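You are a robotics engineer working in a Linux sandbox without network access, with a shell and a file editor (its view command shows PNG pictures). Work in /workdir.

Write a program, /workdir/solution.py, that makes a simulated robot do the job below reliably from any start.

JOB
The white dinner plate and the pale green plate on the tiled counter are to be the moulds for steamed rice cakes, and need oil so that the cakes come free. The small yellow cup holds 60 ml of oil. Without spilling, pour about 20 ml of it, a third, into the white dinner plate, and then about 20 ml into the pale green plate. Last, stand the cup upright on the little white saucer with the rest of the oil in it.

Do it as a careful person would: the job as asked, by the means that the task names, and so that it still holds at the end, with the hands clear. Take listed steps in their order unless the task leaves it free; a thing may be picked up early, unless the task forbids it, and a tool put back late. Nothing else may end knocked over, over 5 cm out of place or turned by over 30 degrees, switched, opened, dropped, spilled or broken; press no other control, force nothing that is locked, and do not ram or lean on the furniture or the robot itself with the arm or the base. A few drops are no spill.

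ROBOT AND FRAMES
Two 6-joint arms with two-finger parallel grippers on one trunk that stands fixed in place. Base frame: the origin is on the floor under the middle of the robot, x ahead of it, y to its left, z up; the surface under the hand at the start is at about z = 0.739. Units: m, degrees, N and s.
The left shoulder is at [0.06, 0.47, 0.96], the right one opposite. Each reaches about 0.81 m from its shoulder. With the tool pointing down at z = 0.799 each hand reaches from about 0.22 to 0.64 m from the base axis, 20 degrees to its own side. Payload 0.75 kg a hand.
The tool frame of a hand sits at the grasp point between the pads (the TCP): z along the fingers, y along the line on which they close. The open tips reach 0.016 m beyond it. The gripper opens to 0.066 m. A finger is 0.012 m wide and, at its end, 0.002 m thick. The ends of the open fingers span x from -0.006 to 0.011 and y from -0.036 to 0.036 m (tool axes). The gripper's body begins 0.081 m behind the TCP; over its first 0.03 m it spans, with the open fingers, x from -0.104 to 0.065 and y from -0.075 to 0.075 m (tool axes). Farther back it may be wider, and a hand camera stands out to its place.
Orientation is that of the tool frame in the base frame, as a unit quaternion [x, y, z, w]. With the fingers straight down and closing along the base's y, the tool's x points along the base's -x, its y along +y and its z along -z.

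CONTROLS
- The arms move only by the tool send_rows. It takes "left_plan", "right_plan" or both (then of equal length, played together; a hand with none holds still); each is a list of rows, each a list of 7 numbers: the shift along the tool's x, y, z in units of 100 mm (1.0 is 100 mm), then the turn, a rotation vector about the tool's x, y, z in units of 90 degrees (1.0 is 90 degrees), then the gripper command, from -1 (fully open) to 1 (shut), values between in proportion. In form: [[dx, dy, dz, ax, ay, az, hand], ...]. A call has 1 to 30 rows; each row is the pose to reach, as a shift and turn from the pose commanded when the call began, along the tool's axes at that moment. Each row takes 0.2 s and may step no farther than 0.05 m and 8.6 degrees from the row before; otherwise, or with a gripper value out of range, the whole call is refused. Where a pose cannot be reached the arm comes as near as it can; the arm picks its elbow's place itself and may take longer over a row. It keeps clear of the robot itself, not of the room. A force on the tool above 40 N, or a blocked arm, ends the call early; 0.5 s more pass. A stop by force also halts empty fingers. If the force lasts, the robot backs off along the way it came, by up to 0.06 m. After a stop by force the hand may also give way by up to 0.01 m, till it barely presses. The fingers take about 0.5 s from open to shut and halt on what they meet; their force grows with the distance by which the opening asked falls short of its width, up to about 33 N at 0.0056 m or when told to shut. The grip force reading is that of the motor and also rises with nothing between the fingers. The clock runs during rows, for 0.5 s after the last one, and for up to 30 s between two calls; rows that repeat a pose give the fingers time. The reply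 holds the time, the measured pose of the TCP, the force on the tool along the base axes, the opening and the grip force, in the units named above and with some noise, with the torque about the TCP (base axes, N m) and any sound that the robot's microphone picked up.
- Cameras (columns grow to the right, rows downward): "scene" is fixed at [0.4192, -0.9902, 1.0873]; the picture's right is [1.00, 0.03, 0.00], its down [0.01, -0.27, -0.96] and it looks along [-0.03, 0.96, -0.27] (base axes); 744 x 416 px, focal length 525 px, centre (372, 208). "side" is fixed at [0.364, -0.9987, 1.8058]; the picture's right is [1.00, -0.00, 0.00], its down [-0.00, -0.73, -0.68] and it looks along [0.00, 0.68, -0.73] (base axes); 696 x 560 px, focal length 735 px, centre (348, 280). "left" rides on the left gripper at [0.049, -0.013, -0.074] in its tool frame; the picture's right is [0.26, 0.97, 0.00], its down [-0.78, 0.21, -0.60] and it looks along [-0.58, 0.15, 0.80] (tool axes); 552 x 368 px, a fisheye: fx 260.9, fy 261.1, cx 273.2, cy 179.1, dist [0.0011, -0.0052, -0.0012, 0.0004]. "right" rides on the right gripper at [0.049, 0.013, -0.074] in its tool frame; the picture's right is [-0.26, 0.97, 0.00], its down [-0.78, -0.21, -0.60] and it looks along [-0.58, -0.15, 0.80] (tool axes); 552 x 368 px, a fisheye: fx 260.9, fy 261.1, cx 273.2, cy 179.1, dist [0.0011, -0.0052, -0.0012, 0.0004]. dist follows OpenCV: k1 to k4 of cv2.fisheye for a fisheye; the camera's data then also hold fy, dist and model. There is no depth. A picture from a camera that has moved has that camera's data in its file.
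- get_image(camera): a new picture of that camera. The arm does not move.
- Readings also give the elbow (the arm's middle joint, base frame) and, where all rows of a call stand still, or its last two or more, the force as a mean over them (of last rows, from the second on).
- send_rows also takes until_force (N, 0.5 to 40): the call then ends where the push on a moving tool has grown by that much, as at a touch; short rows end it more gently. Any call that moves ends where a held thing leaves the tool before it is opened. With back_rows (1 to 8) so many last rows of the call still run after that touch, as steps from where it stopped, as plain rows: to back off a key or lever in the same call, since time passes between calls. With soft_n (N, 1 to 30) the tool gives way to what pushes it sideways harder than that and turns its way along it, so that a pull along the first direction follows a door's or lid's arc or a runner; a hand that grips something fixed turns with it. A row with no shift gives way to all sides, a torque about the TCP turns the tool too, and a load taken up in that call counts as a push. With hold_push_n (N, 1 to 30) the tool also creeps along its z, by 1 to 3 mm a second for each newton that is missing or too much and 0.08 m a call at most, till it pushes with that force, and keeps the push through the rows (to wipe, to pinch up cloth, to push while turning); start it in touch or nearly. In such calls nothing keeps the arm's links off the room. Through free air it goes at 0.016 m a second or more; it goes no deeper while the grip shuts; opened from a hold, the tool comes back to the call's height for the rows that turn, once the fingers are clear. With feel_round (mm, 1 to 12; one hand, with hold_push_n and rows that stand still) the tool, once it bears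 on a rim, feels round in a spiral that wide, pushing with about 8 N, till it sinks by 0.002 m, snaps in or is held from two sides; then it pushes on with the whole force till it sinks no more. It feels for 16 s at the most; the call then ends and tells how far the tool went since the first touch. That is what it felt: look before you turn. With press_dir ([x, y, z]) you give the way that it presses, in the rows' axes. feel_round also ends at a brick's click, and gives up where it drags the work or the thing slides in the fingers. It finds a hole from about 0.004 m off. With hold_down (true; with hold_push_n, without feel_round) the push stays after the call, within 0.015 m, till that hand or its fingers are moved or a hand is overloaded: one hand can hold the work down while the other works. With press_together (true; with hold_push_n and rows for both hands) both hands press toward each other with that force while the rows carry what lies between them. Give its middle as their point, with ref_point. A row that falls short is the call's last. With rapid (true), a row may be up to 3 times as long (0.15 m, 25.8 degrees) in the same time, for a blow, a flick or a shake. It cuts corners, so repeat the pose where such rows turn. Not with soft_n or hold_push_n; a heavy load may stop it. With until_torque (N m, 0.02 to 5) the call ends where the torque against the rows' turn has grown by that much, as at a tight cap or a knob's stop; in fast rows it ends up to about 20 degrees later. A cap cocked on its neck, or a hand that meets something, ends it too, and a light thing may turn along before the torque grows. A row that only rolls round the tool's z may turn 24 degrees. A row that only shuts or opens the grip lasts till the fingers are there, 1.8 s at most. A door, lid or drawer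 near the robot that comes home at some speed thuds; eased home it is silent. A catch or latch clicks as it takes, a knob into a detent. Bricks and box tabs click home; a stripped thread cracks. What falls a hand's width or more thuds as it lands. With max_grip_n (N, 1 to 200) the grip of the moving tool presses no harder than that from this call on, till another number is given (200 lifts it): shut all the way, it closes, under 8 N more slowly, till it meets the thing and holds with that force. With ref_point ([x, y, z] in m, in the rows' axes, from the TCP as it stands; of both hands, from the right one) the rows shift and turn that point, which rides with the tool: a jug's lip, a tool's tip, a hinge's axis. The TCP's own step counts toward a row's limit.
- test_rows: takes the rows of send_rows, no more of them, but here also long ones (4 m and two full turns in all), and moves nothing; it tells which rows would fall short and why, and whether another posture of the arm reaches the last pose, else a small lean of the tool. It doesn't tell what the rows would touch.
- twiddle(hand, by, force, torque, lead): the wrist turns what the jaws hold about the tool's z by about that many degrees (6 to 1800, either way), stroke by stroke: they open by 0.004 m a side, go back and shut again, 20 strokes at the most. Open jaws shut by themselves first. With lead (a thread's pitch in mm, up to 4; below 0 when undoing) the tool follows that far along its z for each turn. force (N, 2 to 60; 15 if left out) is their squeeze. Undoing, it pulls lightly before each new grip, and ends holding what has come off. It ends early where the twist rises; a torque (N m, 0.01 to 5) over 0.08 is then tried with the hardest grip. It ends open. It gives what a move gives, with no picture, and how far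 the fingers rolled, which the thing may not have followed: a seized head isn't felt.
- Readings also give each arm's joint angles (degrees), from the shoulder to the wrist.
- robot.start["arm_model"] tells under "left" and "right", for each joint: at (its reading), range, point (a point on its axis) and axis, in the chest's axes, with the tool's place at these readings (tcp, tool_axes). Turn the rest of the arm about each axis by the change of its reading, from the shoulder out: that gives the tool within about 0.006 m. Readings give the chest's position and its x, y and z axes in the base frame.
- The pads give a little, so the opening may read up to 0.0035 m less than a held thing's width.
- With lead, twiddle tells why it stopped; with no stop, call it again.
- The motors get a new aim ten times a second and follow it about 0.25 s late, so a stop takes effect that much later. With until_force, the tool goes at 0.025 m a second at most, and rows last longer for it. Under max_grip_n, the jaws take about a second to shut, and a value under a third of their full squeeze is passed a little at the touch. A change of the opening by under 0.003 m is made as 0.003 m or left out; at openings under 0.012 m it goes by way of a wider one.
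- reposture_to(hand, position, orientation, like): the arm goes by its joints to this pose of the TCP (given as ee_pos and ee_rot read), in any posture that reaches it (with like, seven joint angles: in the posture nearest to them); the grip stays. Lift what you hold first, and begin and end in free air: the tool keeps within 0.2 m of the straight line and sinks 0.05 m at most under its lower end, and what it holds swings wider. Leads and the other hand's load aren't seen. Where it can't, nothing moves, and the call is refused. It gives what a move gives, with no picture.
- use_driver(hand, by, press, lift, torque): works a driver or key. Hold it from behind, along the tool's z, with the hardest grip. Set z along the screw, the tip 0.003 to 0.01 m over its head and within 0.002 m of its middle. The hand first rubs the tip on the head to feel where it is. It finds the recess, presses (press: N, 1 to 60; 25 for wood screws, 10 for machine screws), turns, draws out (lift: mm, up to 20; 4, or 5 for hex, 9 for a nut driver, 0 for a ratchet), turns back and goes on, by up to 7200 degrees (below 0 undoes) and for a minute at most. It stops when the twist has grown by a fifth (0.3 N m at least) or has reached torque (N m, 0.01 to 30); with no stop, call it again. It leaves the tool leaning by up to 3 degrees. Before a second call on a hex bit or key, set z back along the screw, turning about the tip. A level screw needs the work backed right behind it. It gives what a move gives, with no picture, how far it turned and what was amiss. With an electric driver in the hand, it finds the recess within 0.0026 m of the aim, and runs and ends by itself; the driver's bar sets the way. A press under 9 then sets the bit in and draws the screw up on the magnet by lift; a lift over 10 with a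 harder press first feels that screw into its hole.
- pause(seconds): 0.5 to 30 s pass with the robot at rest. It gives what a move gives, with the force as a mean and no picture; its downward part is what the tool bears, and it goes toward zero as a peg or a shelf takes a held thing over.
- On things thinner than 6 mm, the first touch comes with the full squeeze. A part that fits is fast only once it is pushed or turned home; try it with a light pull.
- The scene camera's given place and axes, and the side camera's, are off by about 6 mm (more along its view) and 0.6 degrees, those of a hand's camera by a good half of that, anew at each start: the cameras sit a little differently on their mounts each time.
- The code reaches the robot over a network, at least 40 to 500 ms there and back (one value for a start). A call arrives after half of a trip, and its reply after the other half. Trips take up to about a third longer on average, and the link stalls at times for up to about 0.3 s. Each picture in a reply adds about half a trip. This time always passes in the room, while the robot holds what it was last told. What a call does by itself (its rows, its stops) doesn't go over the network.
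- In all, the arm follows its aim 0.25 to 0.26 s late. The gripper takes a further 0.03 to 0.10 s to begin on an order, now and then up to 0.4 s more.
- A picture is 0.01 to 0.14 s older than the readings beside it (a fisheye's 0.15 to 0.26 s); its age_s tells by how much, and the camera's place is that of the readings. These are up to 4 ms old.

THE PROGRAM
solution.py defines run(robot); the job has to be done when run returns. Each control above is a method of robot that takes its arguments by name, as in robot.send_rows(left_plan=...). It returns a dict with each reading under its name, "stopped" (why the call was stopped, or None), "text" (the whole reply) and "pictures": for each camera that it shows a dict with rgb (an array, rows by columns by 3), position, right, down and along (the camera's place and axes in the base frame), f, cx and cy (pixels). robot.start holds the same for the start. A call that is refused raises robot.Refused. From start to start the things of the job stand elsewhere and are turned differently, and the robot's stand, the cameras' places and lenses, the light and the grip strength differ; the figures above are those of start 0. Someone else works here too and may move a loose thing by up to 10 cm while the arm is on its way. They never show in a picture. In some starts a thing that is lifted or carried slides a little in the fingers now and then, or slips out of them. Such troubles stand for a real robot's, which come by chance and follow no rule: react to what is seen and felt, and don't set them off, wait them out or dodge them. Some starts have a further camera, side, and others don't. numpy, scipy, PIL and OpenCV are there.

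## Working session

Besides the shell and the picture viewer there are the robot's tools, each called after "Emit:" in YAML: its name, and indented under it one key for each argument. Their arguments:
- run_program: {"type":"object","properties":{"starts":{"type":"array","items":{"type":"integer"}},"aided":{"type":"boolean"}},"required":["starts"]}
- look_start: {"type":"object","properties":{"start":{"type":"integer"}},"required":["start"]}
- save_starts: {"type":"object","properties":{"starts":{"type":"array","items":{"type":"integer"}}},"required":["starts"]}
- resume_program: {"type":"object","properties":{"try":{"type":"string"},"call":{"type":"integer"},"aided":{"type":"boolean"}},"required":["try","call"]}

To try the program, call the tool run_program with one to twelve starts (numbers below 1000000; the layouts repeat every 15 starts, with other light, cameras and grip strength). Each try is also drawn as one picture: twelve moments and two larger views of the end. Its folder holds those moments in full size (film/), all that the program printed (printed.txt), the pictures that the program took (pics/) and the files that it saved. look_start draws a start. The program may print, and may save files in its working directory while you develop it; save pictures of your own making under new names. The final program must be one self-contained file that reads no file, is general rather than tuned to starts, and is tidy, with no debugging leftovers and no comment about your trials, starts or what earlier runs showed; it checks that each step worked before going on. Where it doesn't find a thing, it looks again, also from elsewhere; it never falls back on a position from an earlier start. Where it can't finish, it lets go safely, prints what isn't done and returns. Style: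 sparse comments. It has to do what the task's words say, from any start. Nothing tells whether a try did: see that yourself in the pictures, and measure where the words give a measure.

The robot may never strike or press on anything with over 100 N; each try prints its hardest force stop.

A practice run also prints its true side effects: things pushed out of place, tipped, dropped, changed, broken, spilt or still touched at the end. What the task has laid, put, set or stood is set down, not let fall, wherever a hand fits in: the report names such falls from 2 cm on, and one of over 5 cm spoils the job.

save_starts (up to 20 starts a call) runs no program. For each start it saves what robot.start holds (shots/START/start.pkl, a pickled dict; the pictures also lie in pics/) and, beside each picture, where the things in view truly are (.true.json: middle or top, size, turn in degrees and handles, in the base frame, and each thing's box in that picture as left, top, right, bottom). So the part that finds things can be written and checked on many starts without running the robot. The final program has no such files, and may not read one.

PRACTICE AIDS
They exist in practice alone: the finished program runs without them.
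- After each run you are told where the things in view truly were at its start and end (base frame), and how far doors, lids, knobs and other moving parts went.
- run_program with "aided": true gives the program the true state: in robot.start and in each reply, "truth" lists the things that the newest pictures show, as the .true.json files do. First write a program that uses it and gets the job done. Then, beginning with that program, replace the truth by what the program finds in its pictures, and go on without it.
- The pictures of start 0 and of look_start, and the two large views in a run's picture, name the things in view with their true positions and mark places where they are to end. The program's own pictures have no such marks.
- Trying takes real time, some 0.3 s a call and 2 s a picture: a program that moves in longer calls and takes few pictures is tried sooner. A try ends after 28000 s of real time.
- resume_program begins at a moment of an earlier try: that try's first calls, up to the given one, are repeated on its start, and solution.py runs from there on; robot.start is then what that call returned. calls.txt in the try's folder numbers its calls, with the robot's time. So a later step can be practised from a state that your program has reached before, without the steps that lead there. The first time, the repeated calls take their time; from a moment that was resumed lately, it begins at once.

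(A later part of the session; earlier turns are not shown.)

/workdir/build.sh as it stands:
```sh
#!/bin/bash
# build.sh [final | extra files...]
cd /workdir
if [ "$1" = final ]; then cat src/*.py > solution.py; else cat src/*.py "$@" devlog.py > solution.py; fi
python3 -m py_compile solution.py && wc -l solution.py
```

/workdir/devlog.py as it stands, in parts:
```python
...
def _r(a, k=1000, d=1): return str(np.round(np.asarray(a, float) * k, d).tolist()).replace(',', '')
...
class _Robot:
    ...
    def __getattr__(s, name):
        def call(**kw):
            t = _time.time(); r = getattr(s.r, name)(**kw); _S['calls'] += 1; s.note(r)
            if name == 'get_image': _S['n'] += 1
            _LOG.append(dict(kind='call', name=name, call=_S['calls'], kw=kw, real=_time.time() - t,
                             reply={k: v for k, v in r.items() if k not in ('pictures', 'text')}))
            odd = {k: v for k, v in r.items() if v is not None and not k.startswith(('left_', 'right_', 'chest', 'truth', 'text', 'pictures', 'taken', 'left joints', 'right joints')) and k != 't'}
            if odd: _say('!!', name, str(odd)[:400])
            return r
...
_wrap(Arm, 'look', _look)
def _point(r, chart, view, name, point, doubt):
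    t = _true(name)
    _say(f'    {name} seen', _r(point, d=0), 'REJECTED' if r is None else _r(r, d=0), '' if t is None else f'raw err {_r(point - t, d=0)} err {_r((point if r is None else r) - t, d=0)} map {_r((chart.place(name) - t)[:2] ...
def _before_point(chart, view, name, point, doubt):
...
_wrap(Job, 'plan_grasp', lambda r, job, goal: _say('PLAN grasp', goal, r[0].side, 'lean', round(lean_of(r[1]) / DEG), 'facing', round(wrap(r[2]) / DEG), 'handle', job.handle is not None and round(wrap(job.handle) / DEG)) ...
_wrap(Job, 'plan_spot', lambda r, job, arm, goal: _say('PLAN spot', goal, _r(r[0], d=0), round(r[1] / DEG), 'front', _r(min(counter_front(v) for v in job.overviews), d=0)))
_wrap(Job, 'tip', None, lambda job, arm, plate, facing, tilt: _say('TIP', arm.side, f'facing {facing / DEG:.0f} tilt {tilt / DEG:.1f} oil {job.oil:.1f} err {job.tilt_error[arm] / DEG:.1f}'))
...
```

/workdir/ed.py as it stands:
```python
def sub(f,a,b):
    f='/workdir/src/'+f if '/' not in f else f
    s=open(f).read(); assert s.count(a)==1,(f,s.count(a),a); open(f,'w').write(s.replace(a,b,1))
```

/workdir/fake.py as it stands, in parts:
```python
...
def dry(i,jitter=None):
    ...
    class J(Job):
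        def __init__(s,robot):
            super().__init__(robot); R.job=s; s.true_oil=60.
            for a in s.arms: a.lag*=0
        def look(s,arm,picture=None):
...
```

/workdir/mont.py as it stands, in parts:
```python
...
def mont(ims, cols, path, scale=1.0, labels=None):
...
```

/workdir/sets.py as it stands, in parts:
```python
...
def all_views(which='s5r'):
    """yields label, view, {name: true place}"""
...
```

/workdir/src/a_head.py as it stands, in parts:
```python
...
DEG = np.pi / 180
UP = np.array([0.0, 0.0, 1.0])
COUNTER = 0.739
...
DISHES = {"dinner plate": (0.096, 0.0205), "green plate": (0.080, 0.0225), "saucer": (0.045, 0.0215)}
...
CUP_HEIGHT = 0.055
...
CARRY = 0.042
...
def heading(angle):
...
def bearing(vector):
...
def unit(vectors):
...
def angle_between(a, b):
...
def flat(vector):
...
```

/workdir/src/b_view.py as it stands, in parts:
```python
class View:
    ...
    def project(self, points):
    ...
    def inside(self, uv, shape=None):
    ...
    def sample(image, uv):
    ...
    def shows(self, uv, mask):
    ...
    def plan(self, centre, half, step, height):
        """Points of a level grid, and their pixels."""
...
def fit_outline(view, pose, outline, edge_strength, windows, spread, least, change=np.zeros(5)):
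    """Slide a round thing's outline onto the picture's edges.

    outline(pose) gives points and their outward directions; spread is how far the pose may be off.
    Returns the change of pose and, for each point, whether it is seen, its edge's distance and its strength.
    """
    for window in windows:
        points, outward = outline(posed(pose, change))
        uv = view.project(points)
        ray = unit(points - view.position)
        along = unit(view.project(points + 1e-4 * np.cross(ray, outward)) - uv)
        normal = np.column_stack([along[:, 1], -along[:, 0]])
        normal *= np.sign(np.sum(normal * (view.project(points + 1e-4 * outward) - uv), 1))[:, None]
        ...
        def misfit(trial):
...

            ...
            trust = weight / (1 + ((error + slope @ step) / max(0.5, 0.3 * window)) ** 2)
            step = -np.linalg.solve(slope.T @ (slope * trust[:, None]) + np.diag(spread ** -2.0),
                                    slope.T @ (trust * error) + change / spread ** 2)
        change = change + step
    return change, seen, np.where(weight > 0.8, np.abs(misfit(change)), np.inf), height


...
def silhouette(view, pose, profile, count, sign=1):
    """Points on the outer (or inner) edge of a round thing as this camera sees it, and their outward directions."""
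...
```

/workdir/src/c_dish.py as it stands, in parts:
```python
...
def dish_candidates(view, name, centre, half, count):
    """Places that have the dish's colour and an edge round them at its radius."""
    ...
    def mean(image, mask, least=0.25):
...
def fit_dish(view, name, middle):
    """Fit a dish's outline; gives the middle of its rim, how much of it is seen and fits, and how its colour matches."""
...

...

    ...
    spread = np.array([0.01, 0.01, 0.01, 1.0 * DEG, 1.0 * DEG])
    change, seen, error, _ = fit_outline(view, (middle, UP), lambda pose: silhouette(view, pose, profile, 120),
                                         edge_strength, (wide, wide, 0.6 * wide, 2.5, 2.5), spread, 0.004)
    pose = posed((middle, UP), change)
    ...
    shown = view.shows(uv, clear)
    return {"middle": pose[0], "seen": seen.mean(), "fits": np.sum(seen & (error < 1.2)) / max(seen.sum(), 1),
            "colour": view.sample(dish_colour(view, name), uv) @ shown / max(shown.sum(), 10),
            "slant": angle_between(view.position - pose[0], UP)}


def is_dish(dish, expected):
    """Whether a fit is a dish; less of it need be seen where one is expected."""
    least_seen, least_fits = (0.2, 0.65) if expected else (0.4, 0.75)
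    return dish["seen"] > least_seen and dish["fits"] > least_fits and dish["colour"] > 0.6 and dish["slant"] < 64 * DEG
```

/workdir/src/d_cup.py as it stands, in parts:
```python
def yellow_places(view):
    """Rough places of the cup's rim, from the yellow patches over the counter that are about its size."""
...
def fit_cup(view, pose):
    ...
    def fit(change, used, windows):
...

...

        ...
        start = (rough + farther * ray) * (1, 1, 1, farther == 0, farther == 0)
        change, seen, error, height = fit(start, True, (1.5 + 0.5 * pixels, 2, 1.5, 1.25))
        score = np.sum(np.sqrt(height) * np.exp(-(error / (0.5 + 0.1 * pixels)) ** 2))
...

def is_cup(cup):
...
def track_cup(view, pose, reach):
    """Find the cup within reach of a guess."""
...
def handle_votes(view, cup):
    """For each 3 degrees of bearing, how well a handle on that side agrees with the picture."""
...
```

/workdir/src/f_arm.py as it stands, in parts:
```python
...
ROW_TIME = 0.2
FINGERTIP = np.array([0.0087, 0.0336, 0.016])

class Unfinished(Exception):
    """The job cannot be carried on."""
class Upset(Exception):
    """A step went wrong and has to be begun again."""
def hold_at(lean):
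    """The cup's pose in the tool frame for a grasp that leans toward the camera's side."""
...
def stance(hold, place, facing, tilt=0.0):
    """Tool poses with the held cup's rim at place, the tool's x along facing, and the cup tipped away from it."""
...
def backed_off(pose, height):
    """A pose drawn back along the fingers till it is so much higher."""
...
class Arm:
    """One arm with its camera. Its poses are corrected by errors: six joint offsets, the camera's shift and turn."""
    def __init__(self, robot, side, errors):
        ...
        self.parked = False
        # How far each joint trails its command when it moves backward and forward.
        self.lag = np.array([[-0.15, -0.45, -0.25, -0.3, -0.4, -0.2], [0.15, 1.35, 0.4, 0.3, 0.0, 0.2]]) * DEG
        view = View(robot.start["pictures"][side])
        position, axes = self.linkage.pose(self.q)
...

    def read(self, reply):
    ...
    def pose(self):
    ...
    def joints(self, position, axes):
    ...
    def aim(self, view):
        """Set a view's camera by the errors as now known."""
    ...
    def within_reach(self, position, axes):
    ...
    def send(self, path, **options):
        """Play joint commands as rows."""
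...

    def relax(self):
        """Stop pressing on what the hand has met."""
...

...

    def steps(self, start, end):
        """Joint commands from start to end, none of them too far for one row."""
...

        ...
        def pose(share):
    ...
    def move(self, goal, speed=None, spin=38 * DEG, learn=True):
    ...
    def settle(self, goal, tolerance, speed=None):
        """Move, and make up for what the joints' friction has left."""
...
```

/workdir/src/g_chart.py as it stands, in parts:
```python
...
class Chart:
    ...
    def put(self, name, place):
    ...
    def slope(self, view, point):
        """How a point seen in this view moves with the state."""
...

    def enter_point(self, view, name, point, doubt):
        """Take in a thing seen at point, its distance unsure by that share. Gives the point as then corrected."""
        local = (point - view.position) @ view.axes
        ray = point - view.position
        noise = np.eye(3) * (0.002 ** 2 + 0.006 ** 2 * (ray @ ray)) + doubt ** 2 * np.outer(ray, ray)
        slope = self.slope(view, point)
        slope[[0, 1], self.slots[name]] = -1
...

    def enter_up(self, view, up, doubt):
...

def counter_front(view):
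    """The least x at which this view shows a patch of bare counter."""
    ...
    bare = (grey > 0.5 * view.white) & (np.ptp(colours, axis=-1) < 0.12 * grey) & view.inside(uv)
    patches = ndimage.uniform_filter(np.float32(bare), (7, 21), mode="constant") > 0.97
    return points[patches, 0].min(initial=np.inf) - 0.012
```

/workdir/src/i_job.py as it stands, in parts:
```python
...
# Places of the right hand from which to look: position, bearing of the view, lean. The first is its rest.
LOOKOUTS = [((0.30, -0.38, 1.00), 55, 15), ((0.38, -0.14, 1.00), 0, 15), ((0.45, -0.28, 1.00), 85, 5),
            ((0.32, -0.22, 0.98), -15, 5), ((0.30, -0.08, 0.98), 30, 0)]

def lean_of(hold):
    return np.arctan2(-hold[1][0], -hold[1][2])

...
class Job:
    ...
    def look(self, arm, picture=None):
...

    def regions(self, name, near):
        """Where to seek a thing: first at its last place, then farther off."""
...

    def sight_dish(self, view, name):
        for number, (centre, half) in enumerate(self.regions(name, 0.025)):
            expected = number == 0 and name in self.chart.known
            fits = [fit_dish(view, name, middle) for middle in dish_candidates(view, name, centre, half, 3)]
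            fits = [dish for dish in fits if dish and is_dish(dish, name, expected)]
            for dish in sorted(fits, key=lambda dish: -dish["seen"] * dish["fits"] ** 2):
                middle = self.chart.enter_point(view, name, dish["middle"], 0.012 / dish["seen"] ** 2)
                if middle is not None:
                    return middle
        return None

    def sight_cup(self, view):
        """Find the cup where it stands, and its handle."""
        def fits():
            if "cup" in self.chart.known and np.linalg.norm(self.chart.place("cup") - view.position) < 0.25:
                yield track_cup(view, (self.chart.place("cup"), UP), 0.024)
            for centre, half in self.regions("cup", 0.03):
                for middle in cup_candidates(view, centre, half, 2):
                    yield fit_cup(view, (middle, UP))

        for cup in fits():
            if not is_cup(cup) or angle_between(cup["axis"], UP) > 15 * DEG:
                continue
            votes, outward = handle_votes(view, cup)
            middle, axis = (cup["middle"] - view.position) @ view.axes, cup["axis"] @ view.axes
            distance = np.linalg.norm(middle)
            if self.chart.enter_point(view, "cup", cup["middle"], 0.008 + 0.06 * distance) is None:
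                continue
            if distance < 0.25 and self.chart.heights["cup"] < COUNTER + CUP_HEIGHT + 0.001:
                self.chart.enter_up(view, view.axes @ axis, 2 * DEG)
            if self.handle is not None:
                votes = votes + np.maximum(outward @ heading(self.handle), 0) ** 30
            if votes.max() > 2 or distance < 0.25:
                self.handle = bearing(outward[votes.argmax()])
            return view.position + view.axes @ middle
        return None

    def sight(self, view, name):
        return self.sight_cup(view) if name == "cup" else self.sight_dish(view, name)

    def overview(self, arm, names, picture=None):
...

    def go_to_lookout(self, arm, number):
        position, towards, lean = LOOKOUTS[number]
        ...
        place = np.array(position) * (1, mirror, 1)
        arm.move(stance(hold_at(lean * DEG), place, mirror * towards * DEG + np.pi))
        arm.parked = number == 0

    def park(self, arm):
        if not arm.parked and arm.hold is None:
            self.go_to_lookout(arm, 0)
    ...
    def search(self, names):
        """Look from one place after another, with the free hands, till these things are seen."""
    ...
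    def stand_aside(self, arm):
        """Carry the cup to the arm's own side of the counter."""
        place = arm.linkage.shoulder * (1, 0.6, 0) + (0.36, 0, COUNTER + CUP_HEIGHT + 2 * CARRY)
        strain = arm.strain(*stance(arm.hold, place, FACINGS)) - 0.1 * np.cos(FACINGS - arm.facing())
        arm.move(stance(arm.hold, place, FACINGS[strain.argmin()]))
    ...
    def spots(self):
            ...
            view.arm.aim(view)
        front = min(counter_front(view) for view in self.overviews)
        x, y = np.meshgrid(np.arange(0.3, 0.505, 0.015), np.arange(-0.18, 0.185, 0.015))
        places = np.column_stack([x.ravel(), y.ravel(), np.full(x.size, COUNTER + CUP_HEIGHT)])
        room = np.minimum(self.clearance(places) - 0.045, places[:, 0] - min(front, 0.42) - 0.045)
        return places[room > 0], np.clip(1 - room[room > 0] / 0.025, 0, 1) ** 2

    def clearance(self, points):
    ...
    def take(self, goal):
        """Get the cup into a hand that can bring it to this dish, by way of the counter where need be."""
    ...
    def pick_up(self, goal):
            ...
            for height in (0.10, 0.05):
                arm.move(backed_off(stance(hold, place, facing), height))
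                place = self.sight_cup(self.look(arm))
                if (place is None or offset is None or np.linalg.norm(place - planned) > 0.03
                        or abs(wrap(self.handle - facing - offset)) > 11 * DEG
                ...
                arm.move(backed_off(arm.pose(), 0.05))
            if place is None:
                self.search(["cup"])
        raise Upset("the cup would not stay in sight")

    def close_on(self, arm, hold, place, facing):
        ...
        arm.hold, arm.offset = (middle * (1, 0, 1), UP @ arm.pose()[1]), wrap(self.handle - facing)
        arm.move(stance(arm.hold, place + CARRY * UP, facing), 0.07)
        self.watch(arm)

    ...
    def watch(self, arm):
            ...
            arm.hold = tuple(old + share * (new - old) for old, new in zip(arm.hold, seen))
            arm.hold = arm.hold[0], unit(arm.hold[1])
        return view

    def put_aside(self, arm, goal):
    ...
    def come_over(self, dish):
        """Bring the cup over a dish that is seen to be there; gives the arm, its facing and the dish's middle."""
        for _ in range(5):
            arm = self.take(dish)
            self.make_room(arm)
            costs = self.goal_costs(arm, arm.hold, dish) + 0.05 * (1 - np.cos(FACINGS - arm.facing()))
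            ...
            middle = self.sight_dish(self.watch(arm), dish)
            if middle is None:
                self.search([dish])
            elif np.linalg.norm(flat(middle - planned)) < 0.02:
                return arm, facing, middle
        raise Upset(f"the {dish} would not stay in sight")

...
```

```bash
cd /workdir; python3 - <<'E'
from ed import sub
# outline fit gives its covariance
sub('b_view.py','''    Returns the change of pose and, for each point, whether it is seen, its edge's distance and its strength.
''','''    Returns the change of pose, the covariance of its shift and, for each point, whether it is seen,
    its edge's distance and its strength.
''')
sub('b_view.py','''            step = -np.linalg.solve(slope.T @ (slope * trust[:, None]) + np.diag(spread ** -2.0),
                                    slope.T @ (trust * error) + change / spread ** 2)
        change = change + step
    return change, seen, np.where(weight > 0.8, np.abs(misfit(change)), np.inf), height
''','''            known = slope.T @ (slope * trust[:, None])
            step = -np.linalg.solve(known + np.diag(spread ** -2.0), slope.T @ (trust * error) + change / spread ** 2)
        change = change + step
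    # Neighbouring edge points err alike, so they count as only a few.
    cover = np.linalg.inv(known * 3 / len(points) + np.diag((3 * spread) ** -2.0))[:3, :3]
    return change, cover, seen, np.where(weight > 0.8, np.abs(misfit(change)), np.inf), height
''')
sub('c_dish.py','''    change, seen, error, _ = fit_outline(view, (middle, UP), lambda pose: silhouette(view, pose, profile, 120),
                                         edge_strength, (wide, wide, 0.6 * wide, 2.5, 2.5), spread, 0.004)''','''    change, cover, seen, error, _ = fit_outline(view, (middle, UP), lambda pose: silhouette(view, pose, profile, 120),
                                                edge_strength, (wide, wide, 0.6 * wide, 2.5, 2.5), spread, 0.004)''')
sub('c_dish.py','''    return {"middle": pose[0], "seen": seen.mean(), "fits": np.sum(seen & (error < 1.2)) / max(seen.sum(), 1),
''','''    return {"middle": pose[0], "cover": cover, "seen": seen.mean(),
            "fits": np.sum(seen & (error < 1.2)) / max(seen.sum(), 1),
''')
sub('c_dish.py','(0.2, 0.65) if expected else (0.4, 0.75)','(0.22, 0.72) if expected else (0.55, 0.85)')
sub('d_cup.py','change, seen, error, height = fit(start','change, _, seen, error, height = fit(start')
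sub('g_chart.py','''    def enter_point(self, view, name, point, doubt):
        """Take in a thing seen at point, its distance unsure by that share. Gives the point as then corrected."""
        local = (point - view.position) @ view.axes
        ray = point - view.position
        noise = np.eye(3) * (0.002 ** 2 + 0.006 ** 2 * (ray @ ray)) + doubt ** 2 * np.outer(ray, ray)
''','''    def enter_point(self, view, name, point, cover):
        """Take in a thing seen at point, with that covariance. Gives the point as then corrected."""
        ray = point - view.position
        local = ray @ view.axes
        noise = cover + np.eye(3) * (0.002 ** 2 + 0.006 ** 2 * (ray @ ray)) + 0.01 ** 2 * np.outer(ray, ray)
''')
sub('g_chart.py','''    patches = ndimage.uniform_filter(np.float32(bare), (7, 21), mode="constant") > 0.97
    return points[patches, 0].min(initial=np.inf) - 0.012
''','''    labels = ndimage.label(ndimage.uniform_filter(np.float32(bare), (7, 15), mode="constant") > 0.93)[0]
    inland = labels[(points[..., 0] > 0.42) & (labels > 0)]
    return points[np.isin(labels, inland), 0].min(initial=np.inf) - 0.012
''')
# lag model
sub('f_arm.py','''        # How far each joint trails its command when it moves backward and forward.
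        self.lag = np.array([[-0.15, -0.45, -0.25, -0.3, -0.4, -0.2], [0.15, 1.35, 0.4, 0.3, 0.0, 0.2]]) * DEG
''','''        self.learnt_lag = np.zeros((2, 6))
''')
sub('f_arm.py','''FINGERTIP =''','''# How far each joint trails its command when it moves backward and forward.
LAG = np.array([[-0.15, -0.5, -0.4, -0.3, -0.4, -0.2], [0.15, 1.25, 0.4, 0.3, 0.2, 0.2]]) * DEG
FINGERTIP =''')
a='''    def relax(self):'''
s=open('src/f_arm.py').read(); i=s.index(a); j=s.index('    def steps(')
s=s[:i]+'''    def lag(self, q):
        """The shoulder trails more when it lifts a long reach or the cup."""
        reach = self.linkage.upper * np.cos(q[1]) + self.linkage.fore * np.cos(q[1] - q[2])
        lag = LAG + self.learnt_lag
        lag[1, 1] += (3.3 * (reach - 0.5) + 1.5 * reach * (self.hold is not None)) * DEG
        return lag

    def relax(self):
        """Stop pressing on what the hand has met."""
        self.send(np.linspace(self.command, self.q + LAG.mean(0), 3)[1:])

    def follow(self, poses, learn=True):
        """Go through poses, leading each joint by its lag."""
        path = np.array([self.joints(*self.within_reach(*pose)) for pose in poses])
        lead, last, commands = self.command - self.q, self.q, [self.command]
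        run = np.zeros(6)
        for q in path:
            step = np.where(np.abs(q - last) > 0.3 * DEG / len(path), q - last, 0)
            run = np.where(run * step < 0, step, run + step)
            wanted = np.select([run < 0, run > 0], self.lag(q), lead)
            lead, last = lead + np.clip(wanted - lead, -1.0 * DEG, 1.0 * DEG), q
            commands += self.steps(commands[-1], q + lead)
        for first in range(1, len(commands), 30):
            self.send(commands[first:first + 30])
        if learn:
            change = np.clip(self.command - self.q - self.lag(self.q), -0.6 * DEG, 0.6 * DEG)
            self.learnt_lag += 0.5 * change * np.array([run < -0.4 * DEG, run > 0.4 * DEG])

'''+s[j:]
open('src/f_arm.py','w').write(s)

s=open('src/i_job.py').read()
i=s.index('LOOKOUTS = '); j=s.index('def lean_of')
s=s[:i]+'''LOOKOUTS = [((0.38, -0.37, 1.04), 80, -10), ((0.34, -0.22, 1.00), 55, -10), ((0.33, -0.12, 1.00), 0, 0),
            ((0.44, -0.05, 1.00), 85, -10), ((0.32, -0.22, 0.98), -15, 5)]


'''+s[j:]
i=s.index('    def regions('); j=s.index('    def go_to_lookout')
s=s[:i]+'''    def sight_dish(self, view, name):
        """Find a dish, near its last place if it has one; gives the middle of its rim."""
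        known, place = name in self.chart.known, self.chart.place(name)
        regions = [(place, (0.025, 0.025), 2), (place, (0.14, 0.14), 2)] if known else [((0.5, 0), (0.22, 0.44), 4)]
        fits = [fit_dish(view, name, middle) for region in regions for middle in dish_candidates(view, name, *region)]
        for dish in sorted(fits, key=lambda dish: -dish["seen"] * dish["fits"] ** 4):
            if is_dish(dish, known and np.linalg.norm(dish["middle"] - place) < 0.035):
                middle = self.chart.enter_point(view, name, dish["middle"], dish["cover"])
                if middle is not None:
                    return middle
        return None

    def sight_cup(self, view):
        """Find the cup where it stands, and its handle; gives the middle of its rim."""
        guesses = yellow_places(view)[:2]
        if "cup" in self.chart.known and np.linalg.norm(self.chart.place("cup") - view.position) < 0.25:
            guesses.insert(0, self.chart.place("cup"))
        for guess in guesses:
            cup = track_cup(view, (guess, UP), 0.024)
            if not is_cup(cup) or angle_between(cup["axis"], UP) > 15 * DEG:
                continue
            votes, outward = handle_votes(view, cup)
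            ray, axis = cup["middle"] - view.position, cup["axis"] @ view.axes
            middle, distance = ray @ view.axes, np.linalg.norm(ray)
            if self.chart.enter_point(view, "cup", cup["middle"], (0.1 * distance) ** 2 * np.outer(ray, ray)) is None:
                continue
            if distance < 0.25 and self.chart.heights["cup"] < COUNTER + CUP_HEIGHT + 0.001:
                self.chart.enter_up(view, view.axes @ axis, 2 * DEG)
            if self.handle is not None:
                votes = votes + np.maximum(outward @ heading(self.handle), 0) ** 30
            if votes.max() > 2 or distance < 0.25:
                self.handle = bearing(outward[votes.argmax()])
            return view.position + view.axes @ middle
        return None

    def glimpse_cup(self, view):
        """Place the cup by its colour alone; tells whether it shows."""
        places = yellow_places(view)
        if places and ("cup" not in self.chart.known or np.linalg.norm(places[0] - self.chart.place("cup")) > 0.04):
            self.chart.put("cup", places[0])
        return bool(places)

    def overview(self, arm, names, picture=None):
        """Take a picture and give those of the things that it shows."""
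        view = self.look(arm, picture)
        self.overviews.append(view)
        found = {name for name in DISHES if name in names and self.sight_dish(view, name) is not None}
        if "cup" in names and (self.sight_cup(view) is not None or self.glimpse_cup(view)):
            found.add("cup")
        return found

'''+s[j:]
open('src/i_job.py','w').write(s)
sub('i_job.py','''        arm.move(stance(hold_at(lean * DEG), place, mirror * towards * DEG + np.pi))
''','''        if number or not arm.parked:
            arm.move(stance(hold_at(lean * DEG), place, mirror * towards * DEG + np.pi))
''')
sub('i_job.py','''        if not arm.parked and arm.hold is None:''','''        if arm.hold is None:''')
sub('i_job.py','''        place = arm.linkage.shoulder * (1, 0.6, 0) + (0.36, 0, COUNTER + CUP_HEIGHT + 2 * CARRY)
''','''        place = arm.linkage.shoulder * (1, 0.85, 0) + (0.35, 0, COUNTER + CUP_HEIGHT + 1.5 * CARRY)
''')
sub('i_job.py','''        room = np.minimum(self.clearance(places) - 0.045, places[:, 0] - min(front, 0.42) - 0.045)
        return places[room > 0], np.clip(1 - room[room > 0] / 0.025, 0, 1) ** 2''','''        room = np.minimum(self.clearance(places) - 0.045, places[:, 0] - min(front, 0.38) - 0.05)
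        return places[room > 0], 2 * np.clip(1 - room[room > 0] / 0.035, 0, 1) ** 2''')
sub('i_job.py','''                arm.move(backed_off(stance(hold, place, facing), height))
                place = self.sight_cup(self.look(arm))
''','''                arm.move(backed_off(stance(hold, place + 0.3 * (height - 0.05) * heading(facing), facing), height))
                view = self.look(arm)
                place = self.sight_cup(view)
''')
sub('i_job.py','''            if place is None:
                self.search(["cup"])
''','''            if place is None and not (self.glimpse_cup(view) and np.linalg.norm(self.chart.place("cup") - planned) > 0.04):
                self.search(["cup"])
''')
sub('i_job.py','''        arm.move(stance(arm.hold, place + CARRY * UP, facing), 0.07)
''','''        arm.settle(stance(arm.hold, place + CARRY * UP, facing), 0.007, 0.07)
''')
sub('i_job.py','''            arm.hold = arm.hold[0], unit(arm.hold[1])
        return view''','''            arm.hold = arm.hold[0], unit(arm.hold[1])
            arm.aim(view)
        return view''')
sub('i_job.py','''        for _ in range(5):
            arm = self.take(dish)
''','''        stayed = False
        for _ in range(4):
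            arm = self.take(dish)
''')
sub('i_job.py','''            if middle is None:
                self.search([dish])
            elif np.linalg.norm(flat(middle - planned)) < 0.02:
                return arm, facing, middle
        raise Upset(f"the {dish} would not stay in sight")''','''            if middle is None and stayed:
                return arm, facing, planned
            if middle is None:
                self.search([dish])
                stayed = np.linalg.norm(self.chart.place(dish) - planned) < 0.015
            elif np.linalg.norm(flat(middle - planned)) < 0.02:
                return arm, facing, middle
        raise Unfinished(f"the {dish} would not stay in sight")''')
sub('/workdir/devlog.py',"def _point(r, chart, view, name, point, doubt):","def _point(r, chart, view, name, point, doubt):\n    doubt = np.sqrt(np.trace(doubt)) * 1e3")
sub('/workdir/devlog.py',"f'doubt {doubt:.3f}'","f'sd {doubt:.1f}'")
sub('/workdir/devlog.py',"""if v is not None and not k.startswith(('left_', 'right_', 'chest', 'truth', 'text', 'pictures', 'taken', 'left joints', 'right joints')) and k != 't'}""","""if v is not None and not k.startswith(('left_', 'right_', 'chest', 'truth', 'text', 'pictures', 'taken', 'left joints', 'right joints')) and k != 't'}""")
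sub('/workdir/fake.py',"for a in s.arms: a.lag*=0","G['LAG']*=0; Arm.lag=lambda s,q:np.zeros((2,6))")
E
cat > t22.py <<'E'
from sets import *
import dev
G=vars(dev)
out=[];fr={}
for lab,v,T in all_views('s5r'):
    t=T['cup']; fr.setdefault(lab.split('_')[0] if lab[0]!='s' else 's',[]).append(round(counter_front(v)*1e3) if np.isfinite(counter_front(v)) else 999)
    if v.held is not None: continue
    P=yellow_places(v); vis=v.inside(v.project(t-0.02*UP))
    e=[np.linalg.norm(p-t) for p in P]
    c=track_cup(v,(P[0],UP),0.024) if P else None
    out.append((lab,vis,np.linalg.norm(t-v.position),e,c and (is_cup(c),c['seen'],c['fits'],np.linalg.norm(c['middle']-t),angle_between(c['axis'],UP)/DEG)))
for k,x in fr.items(): print(k,sorted(x))
print('no patch',[o[0] for o in out if o[1] and not o[3]])
print('bad patch',[(o[0],np.round(o[3],2)) for o in out if o[3] and max(o[3])>0.05])
print('rough err',np.percentile([o[3][0] for o in out if o[3]],[50,90,100]))
print('not cup',[(o[0],round(o[2],2),o[4] and np.round(o[4][1:],2).tolist()) for o in out if o[3] and not (o[4] and o[4][0])])
print('cup',sum(1 for o in out if o[4] and o[4][0]),[(o[0],round(o[2],2),np.round(o[4][1:],2).tolist()) for o in out if o[4] and o[4][0] and (o[4][3]>0.04 or o[4][4]>12)])
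E
python3 t22.py
```

```text
s [220, 224, 228, 264, 268, 268, 272, 276, 276, 280, 280, 280, 280, 288, 288, 292, 292, 292, 296, 296, 300, 304, 304, 304, 304, 308, 316, 316, 316, 328]
5 [200, 236, 240, 244, 248, 248, 256, 256, 260, 260, 260, 260, 260, 268, 268, 268, 268, 272, 272, 276, 276, 276, 276, 280, 280, 280, 280, 280, 280, 280, 280, 284, 284, 284, 284, 284, 288, 288, 288, 288, 288, 288, 288, 288, 288, 288, 288, 292, 292, 292, 292, 292, 292, 296, 300, 300, 304, 304, 308, 308, 308, 308, 312, 324, 336, 348, 348, 352, 352, 356, 356, 356, 372, 380, 384, 388, 392, 412, 436, 999, 999, 999, 999, 999]
7 [280, 280, 280, 284, 284, 284, 284, 284, 284, 284, 284, 284, 288, 288, 288, 288, 288, 288, 288, 292, 292, 292, 296, 356, 356, 380, 384, 384, 384, 384, 384, 388, 392, 400, 436, 436, 436, 440]
no patch ['s6r', 's6l', 's11r', 's13r', 's14l', '5_1_7', '5_1_21', '5_8_19', '5_8_22', '5_12_16', '5_12_21', '7_2', '7_4', '7_27', '7_31', '7_35', '7_37']
bad patch [('5_8_12', array([0.05])), ('5_12_11', array([0.11])), ('5_12_12', array([0.13])), ('7_20', array([0.13])), ('7_29', array([0.21])), ('7_33', array([0.22]))]
rough err [0.016 0.034 0.219]
not cup [('s0l', np.float64(0.35), [1.0, 0.51, 0.02, 1.88]), ('s2l', np.float64(0.39), [1.0, 0.58, 0.04, 1.93]), ('s3l', np.float64(0.31), [1.0, 0.54, 0.02, 1.26]), ('s4l', np.float64(0.39), [1.0, 0.53, 0.03, 1.36]), ('s5r', np.float64(0.41), [1.0, 0.51, 0.03, 0.77]), ('s11l', np.float64(0.39), [1.0, 0.39, 0.02, 0.84]), ('s13l', np.float64(0.35), [1.0, 0.35, 0.02, 1.86]), ('5_1_6', np.float64(0.3), [0.69, 0.46, 0.04, 1.67]), ('5_1_13', np.float64(0.16), [0.35, 0.64, 0.01, 1.71]), ('5_1_18', np.float64(0.37), [1.0, 0.6, 0.04, 1.2]), ('5_1_22', np.float64(0.32), [0.68, 0.47, 0.04, 0.73]), ('5_8_2', np.float64(0.33), [1.0, 0.39, 0.02, 3.66]),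 ('5_8_11', np.float64(0.52), [1.0, 0.29, 0.06, 1.68]), ('5_8_14', np.float64(0.35), [1.0, 0.58, 0.03, 1.67]), ('5_8_16', np.float64(0.31), [1.0, 0.43, 0.02, 0.79]), ('5_8_17', np.float64(0.25), [0.22, 1.0, 0.02, 0.38]), ('5_8_20', np.float64(0.26), [1.0, 0.57, 0.04, 0.53]), ('5_8_21', np.float64(0.28), [1.0, 0.57, 0.02, 1.19]), ('5_8_24', np.float64(0.23), [1.0, 0.43, 0.02, 1.49]), ('5_12_2', np.float64(0.36), [1.0, 0.4, 0.05, 1.67]), ('5_12_11', np.float64(0.54), [1.0, 0.49, 0.14, 8.61]), ('5_12_14', np.float64(0.33), [1.0, 0.57, 0.01, 1.48]), ('5_12_15', np.float64(0.29), [0.58, 0.9, 0.02, 0.43]), ('5_12_22', np.float64(0.28), [1.0, 0.54, 0.02, 4.15]), ('7_1', np.float64(0.49), [1.0, 0.46, 0.02, 1.32]), ('7_3', np.float64(0.49), [1.0, 0.6, 0.03, 2.15]), ('7_20', np.float64(0.73), [1.0, 0.39, 0.15, 4.16]), ('7_33', np.float64(0.64), [1.0, 0.39, 0.19, 1.77])]
cup 65 [('s7r', np.float64(0.4), [1.0, 0.79, 0.05, 1.55]), ('s10l', np.float64(0.4), [1.0, 0.67, 0.05, 3.02]), ('5_8_12', np.float64(0.56), [1.0, 0.67, 0.08, 9.48]), ('5_12_3', np.float64(0.38), [1.0, 0.79, 0.04, 3.08]), ('5_12_12', np.float64(0.57), [1.0, 0.75, 0.15, 8.4]), ('7_29', np.float64(0.64), [1.0, 0.82, 0.19, 1.91])]
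```

```bash
cd /workdir; cat > t23.py <<'E'
from sets import *
ims=[];labs=[]
for lab,v,T in all_views('s5'):
    f=counter_front(v)
    if f<0.246 or lab in('s6r','s6l'):
        points, uv = v.plan((0.36, 0), (0.2, 0.3), 0.002, COUNTER)
        im=np.clip(v.sample(v.rgb,uv),0,255).astype(np.uint8)[::-1,::-1,::-1].copy()
        for x,c in((f,(0,0,255)),(.35 if lab[:2]=='s6' else .3,(0,255,0))): cv2.line(im,(0,int((.56-x)/.002)),(20,int((.56-x)/.002)),c,1); cv2.line(im,(280,int((.56-x)/.002)),(300,int((.56-x)/.002)),c,1)
        ims.append(im); labs.append(lab)
mont(ims,4,'v/m.png',1.3,labs)
E
python3 t23.py
```

```text
(no output)
```

View /workdir/v/m.png

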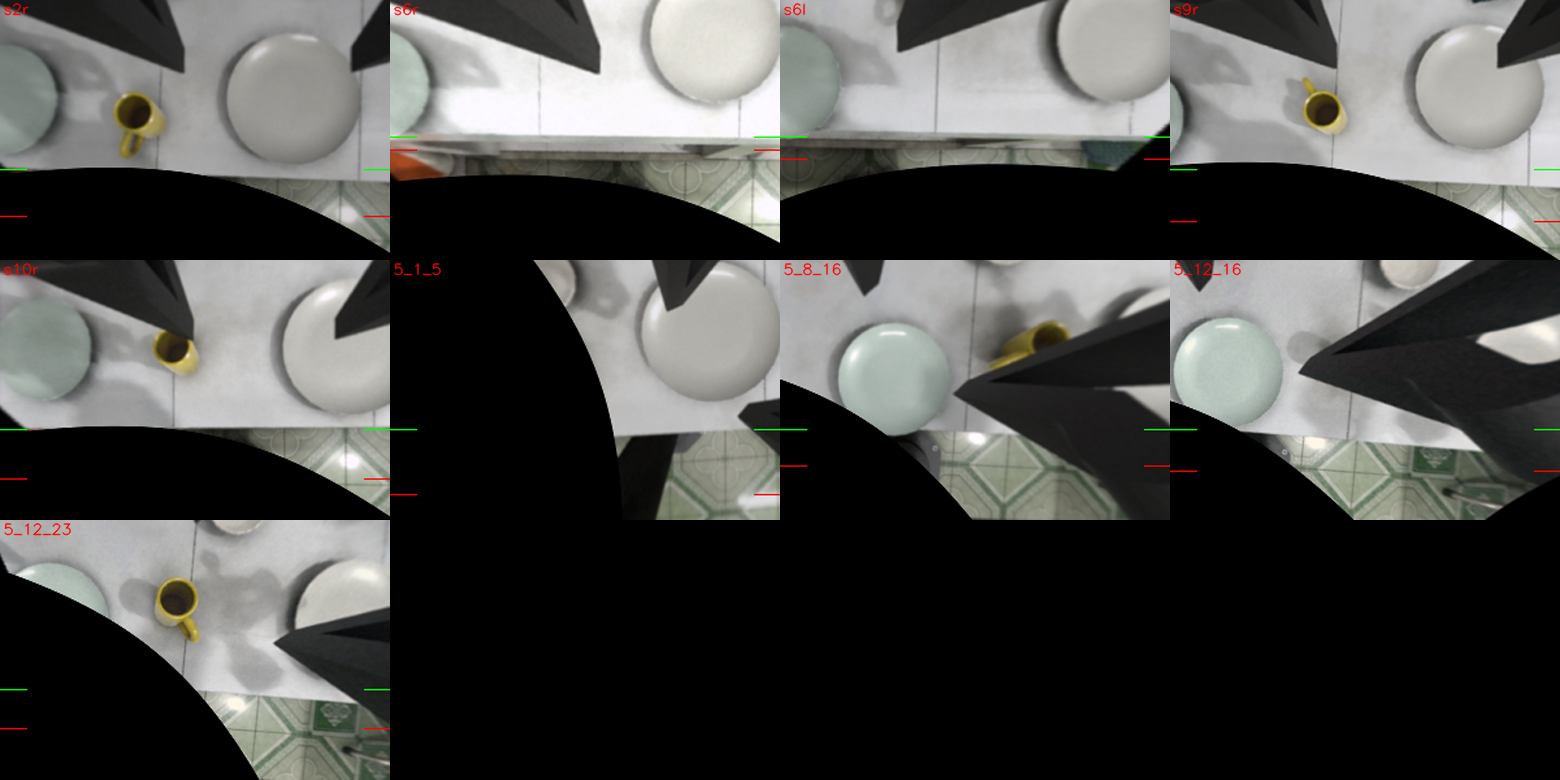

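```bash
cd /workdir; python3 - <<'E'
from ed import sub
s=open('src/g_chart.py').read(); i=s.index('def counter_front')
s=s[:i]+'''def counter_front(views):
    """The x at which the bare counter most often ends toward the robot."""
    votes = 0
    for view in views:
        points, uv = view.plan((0.34, 0), (0.12, 0.25), 0.004, COUNTER)
        red, green, blue = np.moveaxis(view.sample(view.logs, uv), -1, 0)
        bare = (view.sample(view.grey, uv) > 0.5 * view.white) & (np.hypot(green - red, green - blue) < 0.07)
        inland = ndimage.minimum_filter1d(bare, 9, 0, origin=-4)
        ends = inland & (np.cumsum(inland, 0) == 1) & np.roll(view.inside(uv), 2, 0)
        votes = votes + ends[2:45].sum(1)
    return points[2 + ndimage.gaussian_filter1d(np.float32(votes), 2.5).argmax(), 0, 0]
'''
open('src/g_chart.py','w').write(s)
sub('i_job.py','''        front = min(counter_front(view) for view in self.overviews)
''','''        front = counter_front(self.overviews[:6])
''')
sub('i_job.py','places[:, 0] - min(front, 0.38) - 0.05)','places[:, 0] - front - 0.045)')
sub('i_job.py','(0.1 * distance) ** 2 * np.outer(ray, ray)','(0.6 * distance ** 2) ** 2 * np.outer(ray, ray)')
sub('/workdir/devlog.py',"_r(min(counter_front(v) for v in job.overviews), d=0)","_r(counter_front(job.overviews[:6]), d=0)")
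E
python3 - <<'E'
from sets import *
V=list(all_views('s5r'))
print([round(counter_front([v for l,v,T in V if l in(f's{i}r',f's{i}l')])*1e3) for i in range(15)])
print([round(counter_front([v])*1e3) for l,v,T in V if l[0]!='s'])
E
python3 fake.py
```

```text
[312, 396, 304, 292, 300, 292, 340, 304, 300, 276, 300, 296, 276, 304, 288]
[276, 228, 228, 268, 228, 292, 264, 268, 396, 272, 276, 352, 280, 396, 300, 228, 284, 228, 288, 284, 304, 292, 228, 284, 396, 292, 300, 228, 292, 228, 296, 300, 228, 292, 296, 300, 300, 228, 228, 292, 296, 228, 300, 228, 264, 304, 292, 284, 300, 356, 288, 288, 396, 296, 300, 228, 280, 228, 280, 280, 228, 288, 292, 292, 284, 288, 228, 272, 292, 288, 296, 380, 276, 320, 276, 280, 296, 336, 280, 284, 328, 288, 308, 228, 284, 376, 352, 360, 228, 228, 296, 288, 300, 300, 300, 292, 292, 292, 292, 292, 292, 288, 288, 384, 320, 296, 296, 296, 296, 300, 396, 228, 300, 300, 396, 228, 296, 304, 396, 304, 396, 228]
0 grasp(r l4 o0 c0.0) pour(r f-40 c0.0) set(0.375,0.000 c0.0) grasp(l l4 o0 c0.0) pour(l f80 c0.0) set(0.390,0.015 c0.0) grasp(r l24 o-180 c0.0) set(0.608,-0.127 c0.1) | rows 453 calls 49 bend 37 jump 12 cpu 1.4  
1 grasp(r l4 o0 c0.0) pour(r f-70 c0.0) set(0.375,0.000 c0.0) grasp(l l4 o0 c0.0) pour(l f80 c0.0) set(0.390,0.060 c0.0) grasp(l l24 o0 c0.0) set(0.507,0.002 c0.1) | rows 408 calls 47 bend 42 jump 11 cpu 1.4  
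2 grasp(r l12 o-40 c1.3) pour(r f-60 c0.0) set(0.375,0.030 c0.0) grasp(l l4 o0 c0.0) pour(l f90 c0.0) set(0.390,0.045 c0.0) grasp(l l40 o0 c0.0) set(0.613,0.052 c0.2) | rows 412 calls 47 bend 21 jump 12 cpu 0.9  
3 grasp(r l-6 o-20 c0.3) pour(r f-30 c0.0) set(0.375,0.000 c0.0) grasp(l l4 o0 c0.0) pour(l f70 c0.0) set(0.405,0.030 c0.0) grasp(r l28 o-180 c0.0) set(0.621,-0.140 c0.0) | rows 452 calls 49 bend 31 jump 13 cpu 1.4  
4 grasp(l l0 o0 c0.0) set(0.375,0.000 c0.1) grasp(r l4 o0 c0.0) pour(r f-80 c0.0) set(0.375,0.000 c0.0) grasp(l l4 o0 c0.0) pour(l f80 c0.0) set(0.390,0.015 c0.0) grasp(l l24 o0 c0.0) set(0.515,0.011 c0.1) | rows 481 calls 60 bend 44 jump 11 cpu 1.9  
5 grasp(r l-12 o40 c0.7) pour(r f0 c0.0) set(0.390,0.015 c0.0) grasp(l l4 o0 c0.0) pour(l f60 c0.0) set(0.390,0.030 c0.0) grasp(l l16 o0 c0.0) set(0.522,0.066 c0.0) | rows 432 calls 48 bend 30 jump 14 cpu 1.4  
6 grasp(l l12 o10 c0.0) set(0.420,-0.015 c0.1) grasp(r l8 o-10 c0.1) pour(r f-60 c0.0) set(0.420,0.000 c0.1) grasp(l l8 o20 c0.2) pour(l f90 c0.0) set(0.465,0.075 c0.0) grasp(l l40 o0 c0.0) set(0.666,0.119 c0.5) | rows 494 calls 60 bend 22 jump 11 cpu 1.2  
7 grasp(r l0 o-30 c0.2) pour(r f-20 c0.0) set(0.375,-0.015 c0.0) grasp(l l4 o0 c0.1) pour(l f80 c0.0) set(0.405,0.030 c0.0) grasp(r l32 o-180 c0.0) set(0.538,0.000 c0.1) | rows 472 calls 50 bend 31 jump 11 cpu 1.7  
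8 grasp(r l4 o0 c0.0) pour(r f-20 c0.0) set(0.375,-0.030 c0.0) grasp(l l8 o0 c0.0) pour(l f70 c0.0) set(0.375,-0.030 c0.0) grasp(r l40 o-180 c0.0) set(0.580,-0.016 c0.2) | rows 469 calls 50 bend 23 jump 13 cpu 1.0  
9 grasp(l l0 o0 c0.0) set(0.375,0.015 c0.0) grasp(r l4 o0 c0.1) pour(r f-60 c0.0) set(0.375,0.000 c0.0) grasp(l l4 o0 c0.0) pour(l f100 c0.0) set(0.390,0.015 c0.0) grasp(l l20 o0 c0.0) set(0.588,0.137 c0.0) | rows 527 calls 61 bend 39 jump 11 cpu 2.1  
10 grasp(r l-12 o-40 c0.8) pour(r f-10 c0.0) set(0.390,0.015 c0.0) grasp(l l4 o0 c0.0) pour(l f60 c0.0) set(0.390,0.030 c0.0) grasp(l l24 o0 c0.0) set(0.587,0.091 c0.1) | rows 433 calls 48 bend 35 jump 13 cpu 1.3  
11 grasp(r l8 o10 c0.1) pour(r f-80 c0.0) set(0.375,0.015 c0.0) grasp(l l0 o0 c0.0) pour(l f10 c0.0) set(0.390,0.030 c0.0) grasp(r l20 o-180 c0.0) set(0.612,-0.154 c0.1) | rows 452 calls 49 bend 33 jump 14 cpu 1.3  
12 grasp(r l12 o0 c0.0) pour(r f-80 c0.0) set(0.390,0.030 c0.0) grasp(l l4 o0 c0.0) pour(l f10 c0.0) set(0.390,0.045 c0.0) grasp(r l32 o-180 c0.0) set(0.573,-0.042 c0.0) | rows 450 calls 49 bend 33 jump 13 cpu 1.1  
13 grasp(r l-6 o-30 c0.4) pour(r f-10 c0.0) set(0.375,0.000 c0.0) grasp(l l4 o0 c0.0) pour(l f70 c0.0) set(0.390,0.015 c0.0) grasp(l l28 o0 c0.0) set(0.581,0.078 c0.0) | rows 424 calls 48 bend 37 jump 12 cpu 1.0  
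14 grasp(l l0 o0 c0.0) set(0.375,0.000 c0.1) grasp(r l4 o0 c0.0) pour(r f-70 c0.0) set(0.375,0.000 c0.0) grasp(l l4 o0 c0.0) pour(l f80 c0.0) set(0.390,0.030 c0.0) grasp(l l20 o0 c0.0) set(0.540,0.054 c0.1) | rows 493 calls 60 bend 46 jump 11 cpu 1.8  
```

```bash
cd /workdir; python3 - <<'E'
from ed import sub
sub('g_chart.py',"    votes = 0\n","    votes = np.linspace(0, 1, 43)\n")
E
./build.sh
```

```text
1355 solution.py
```

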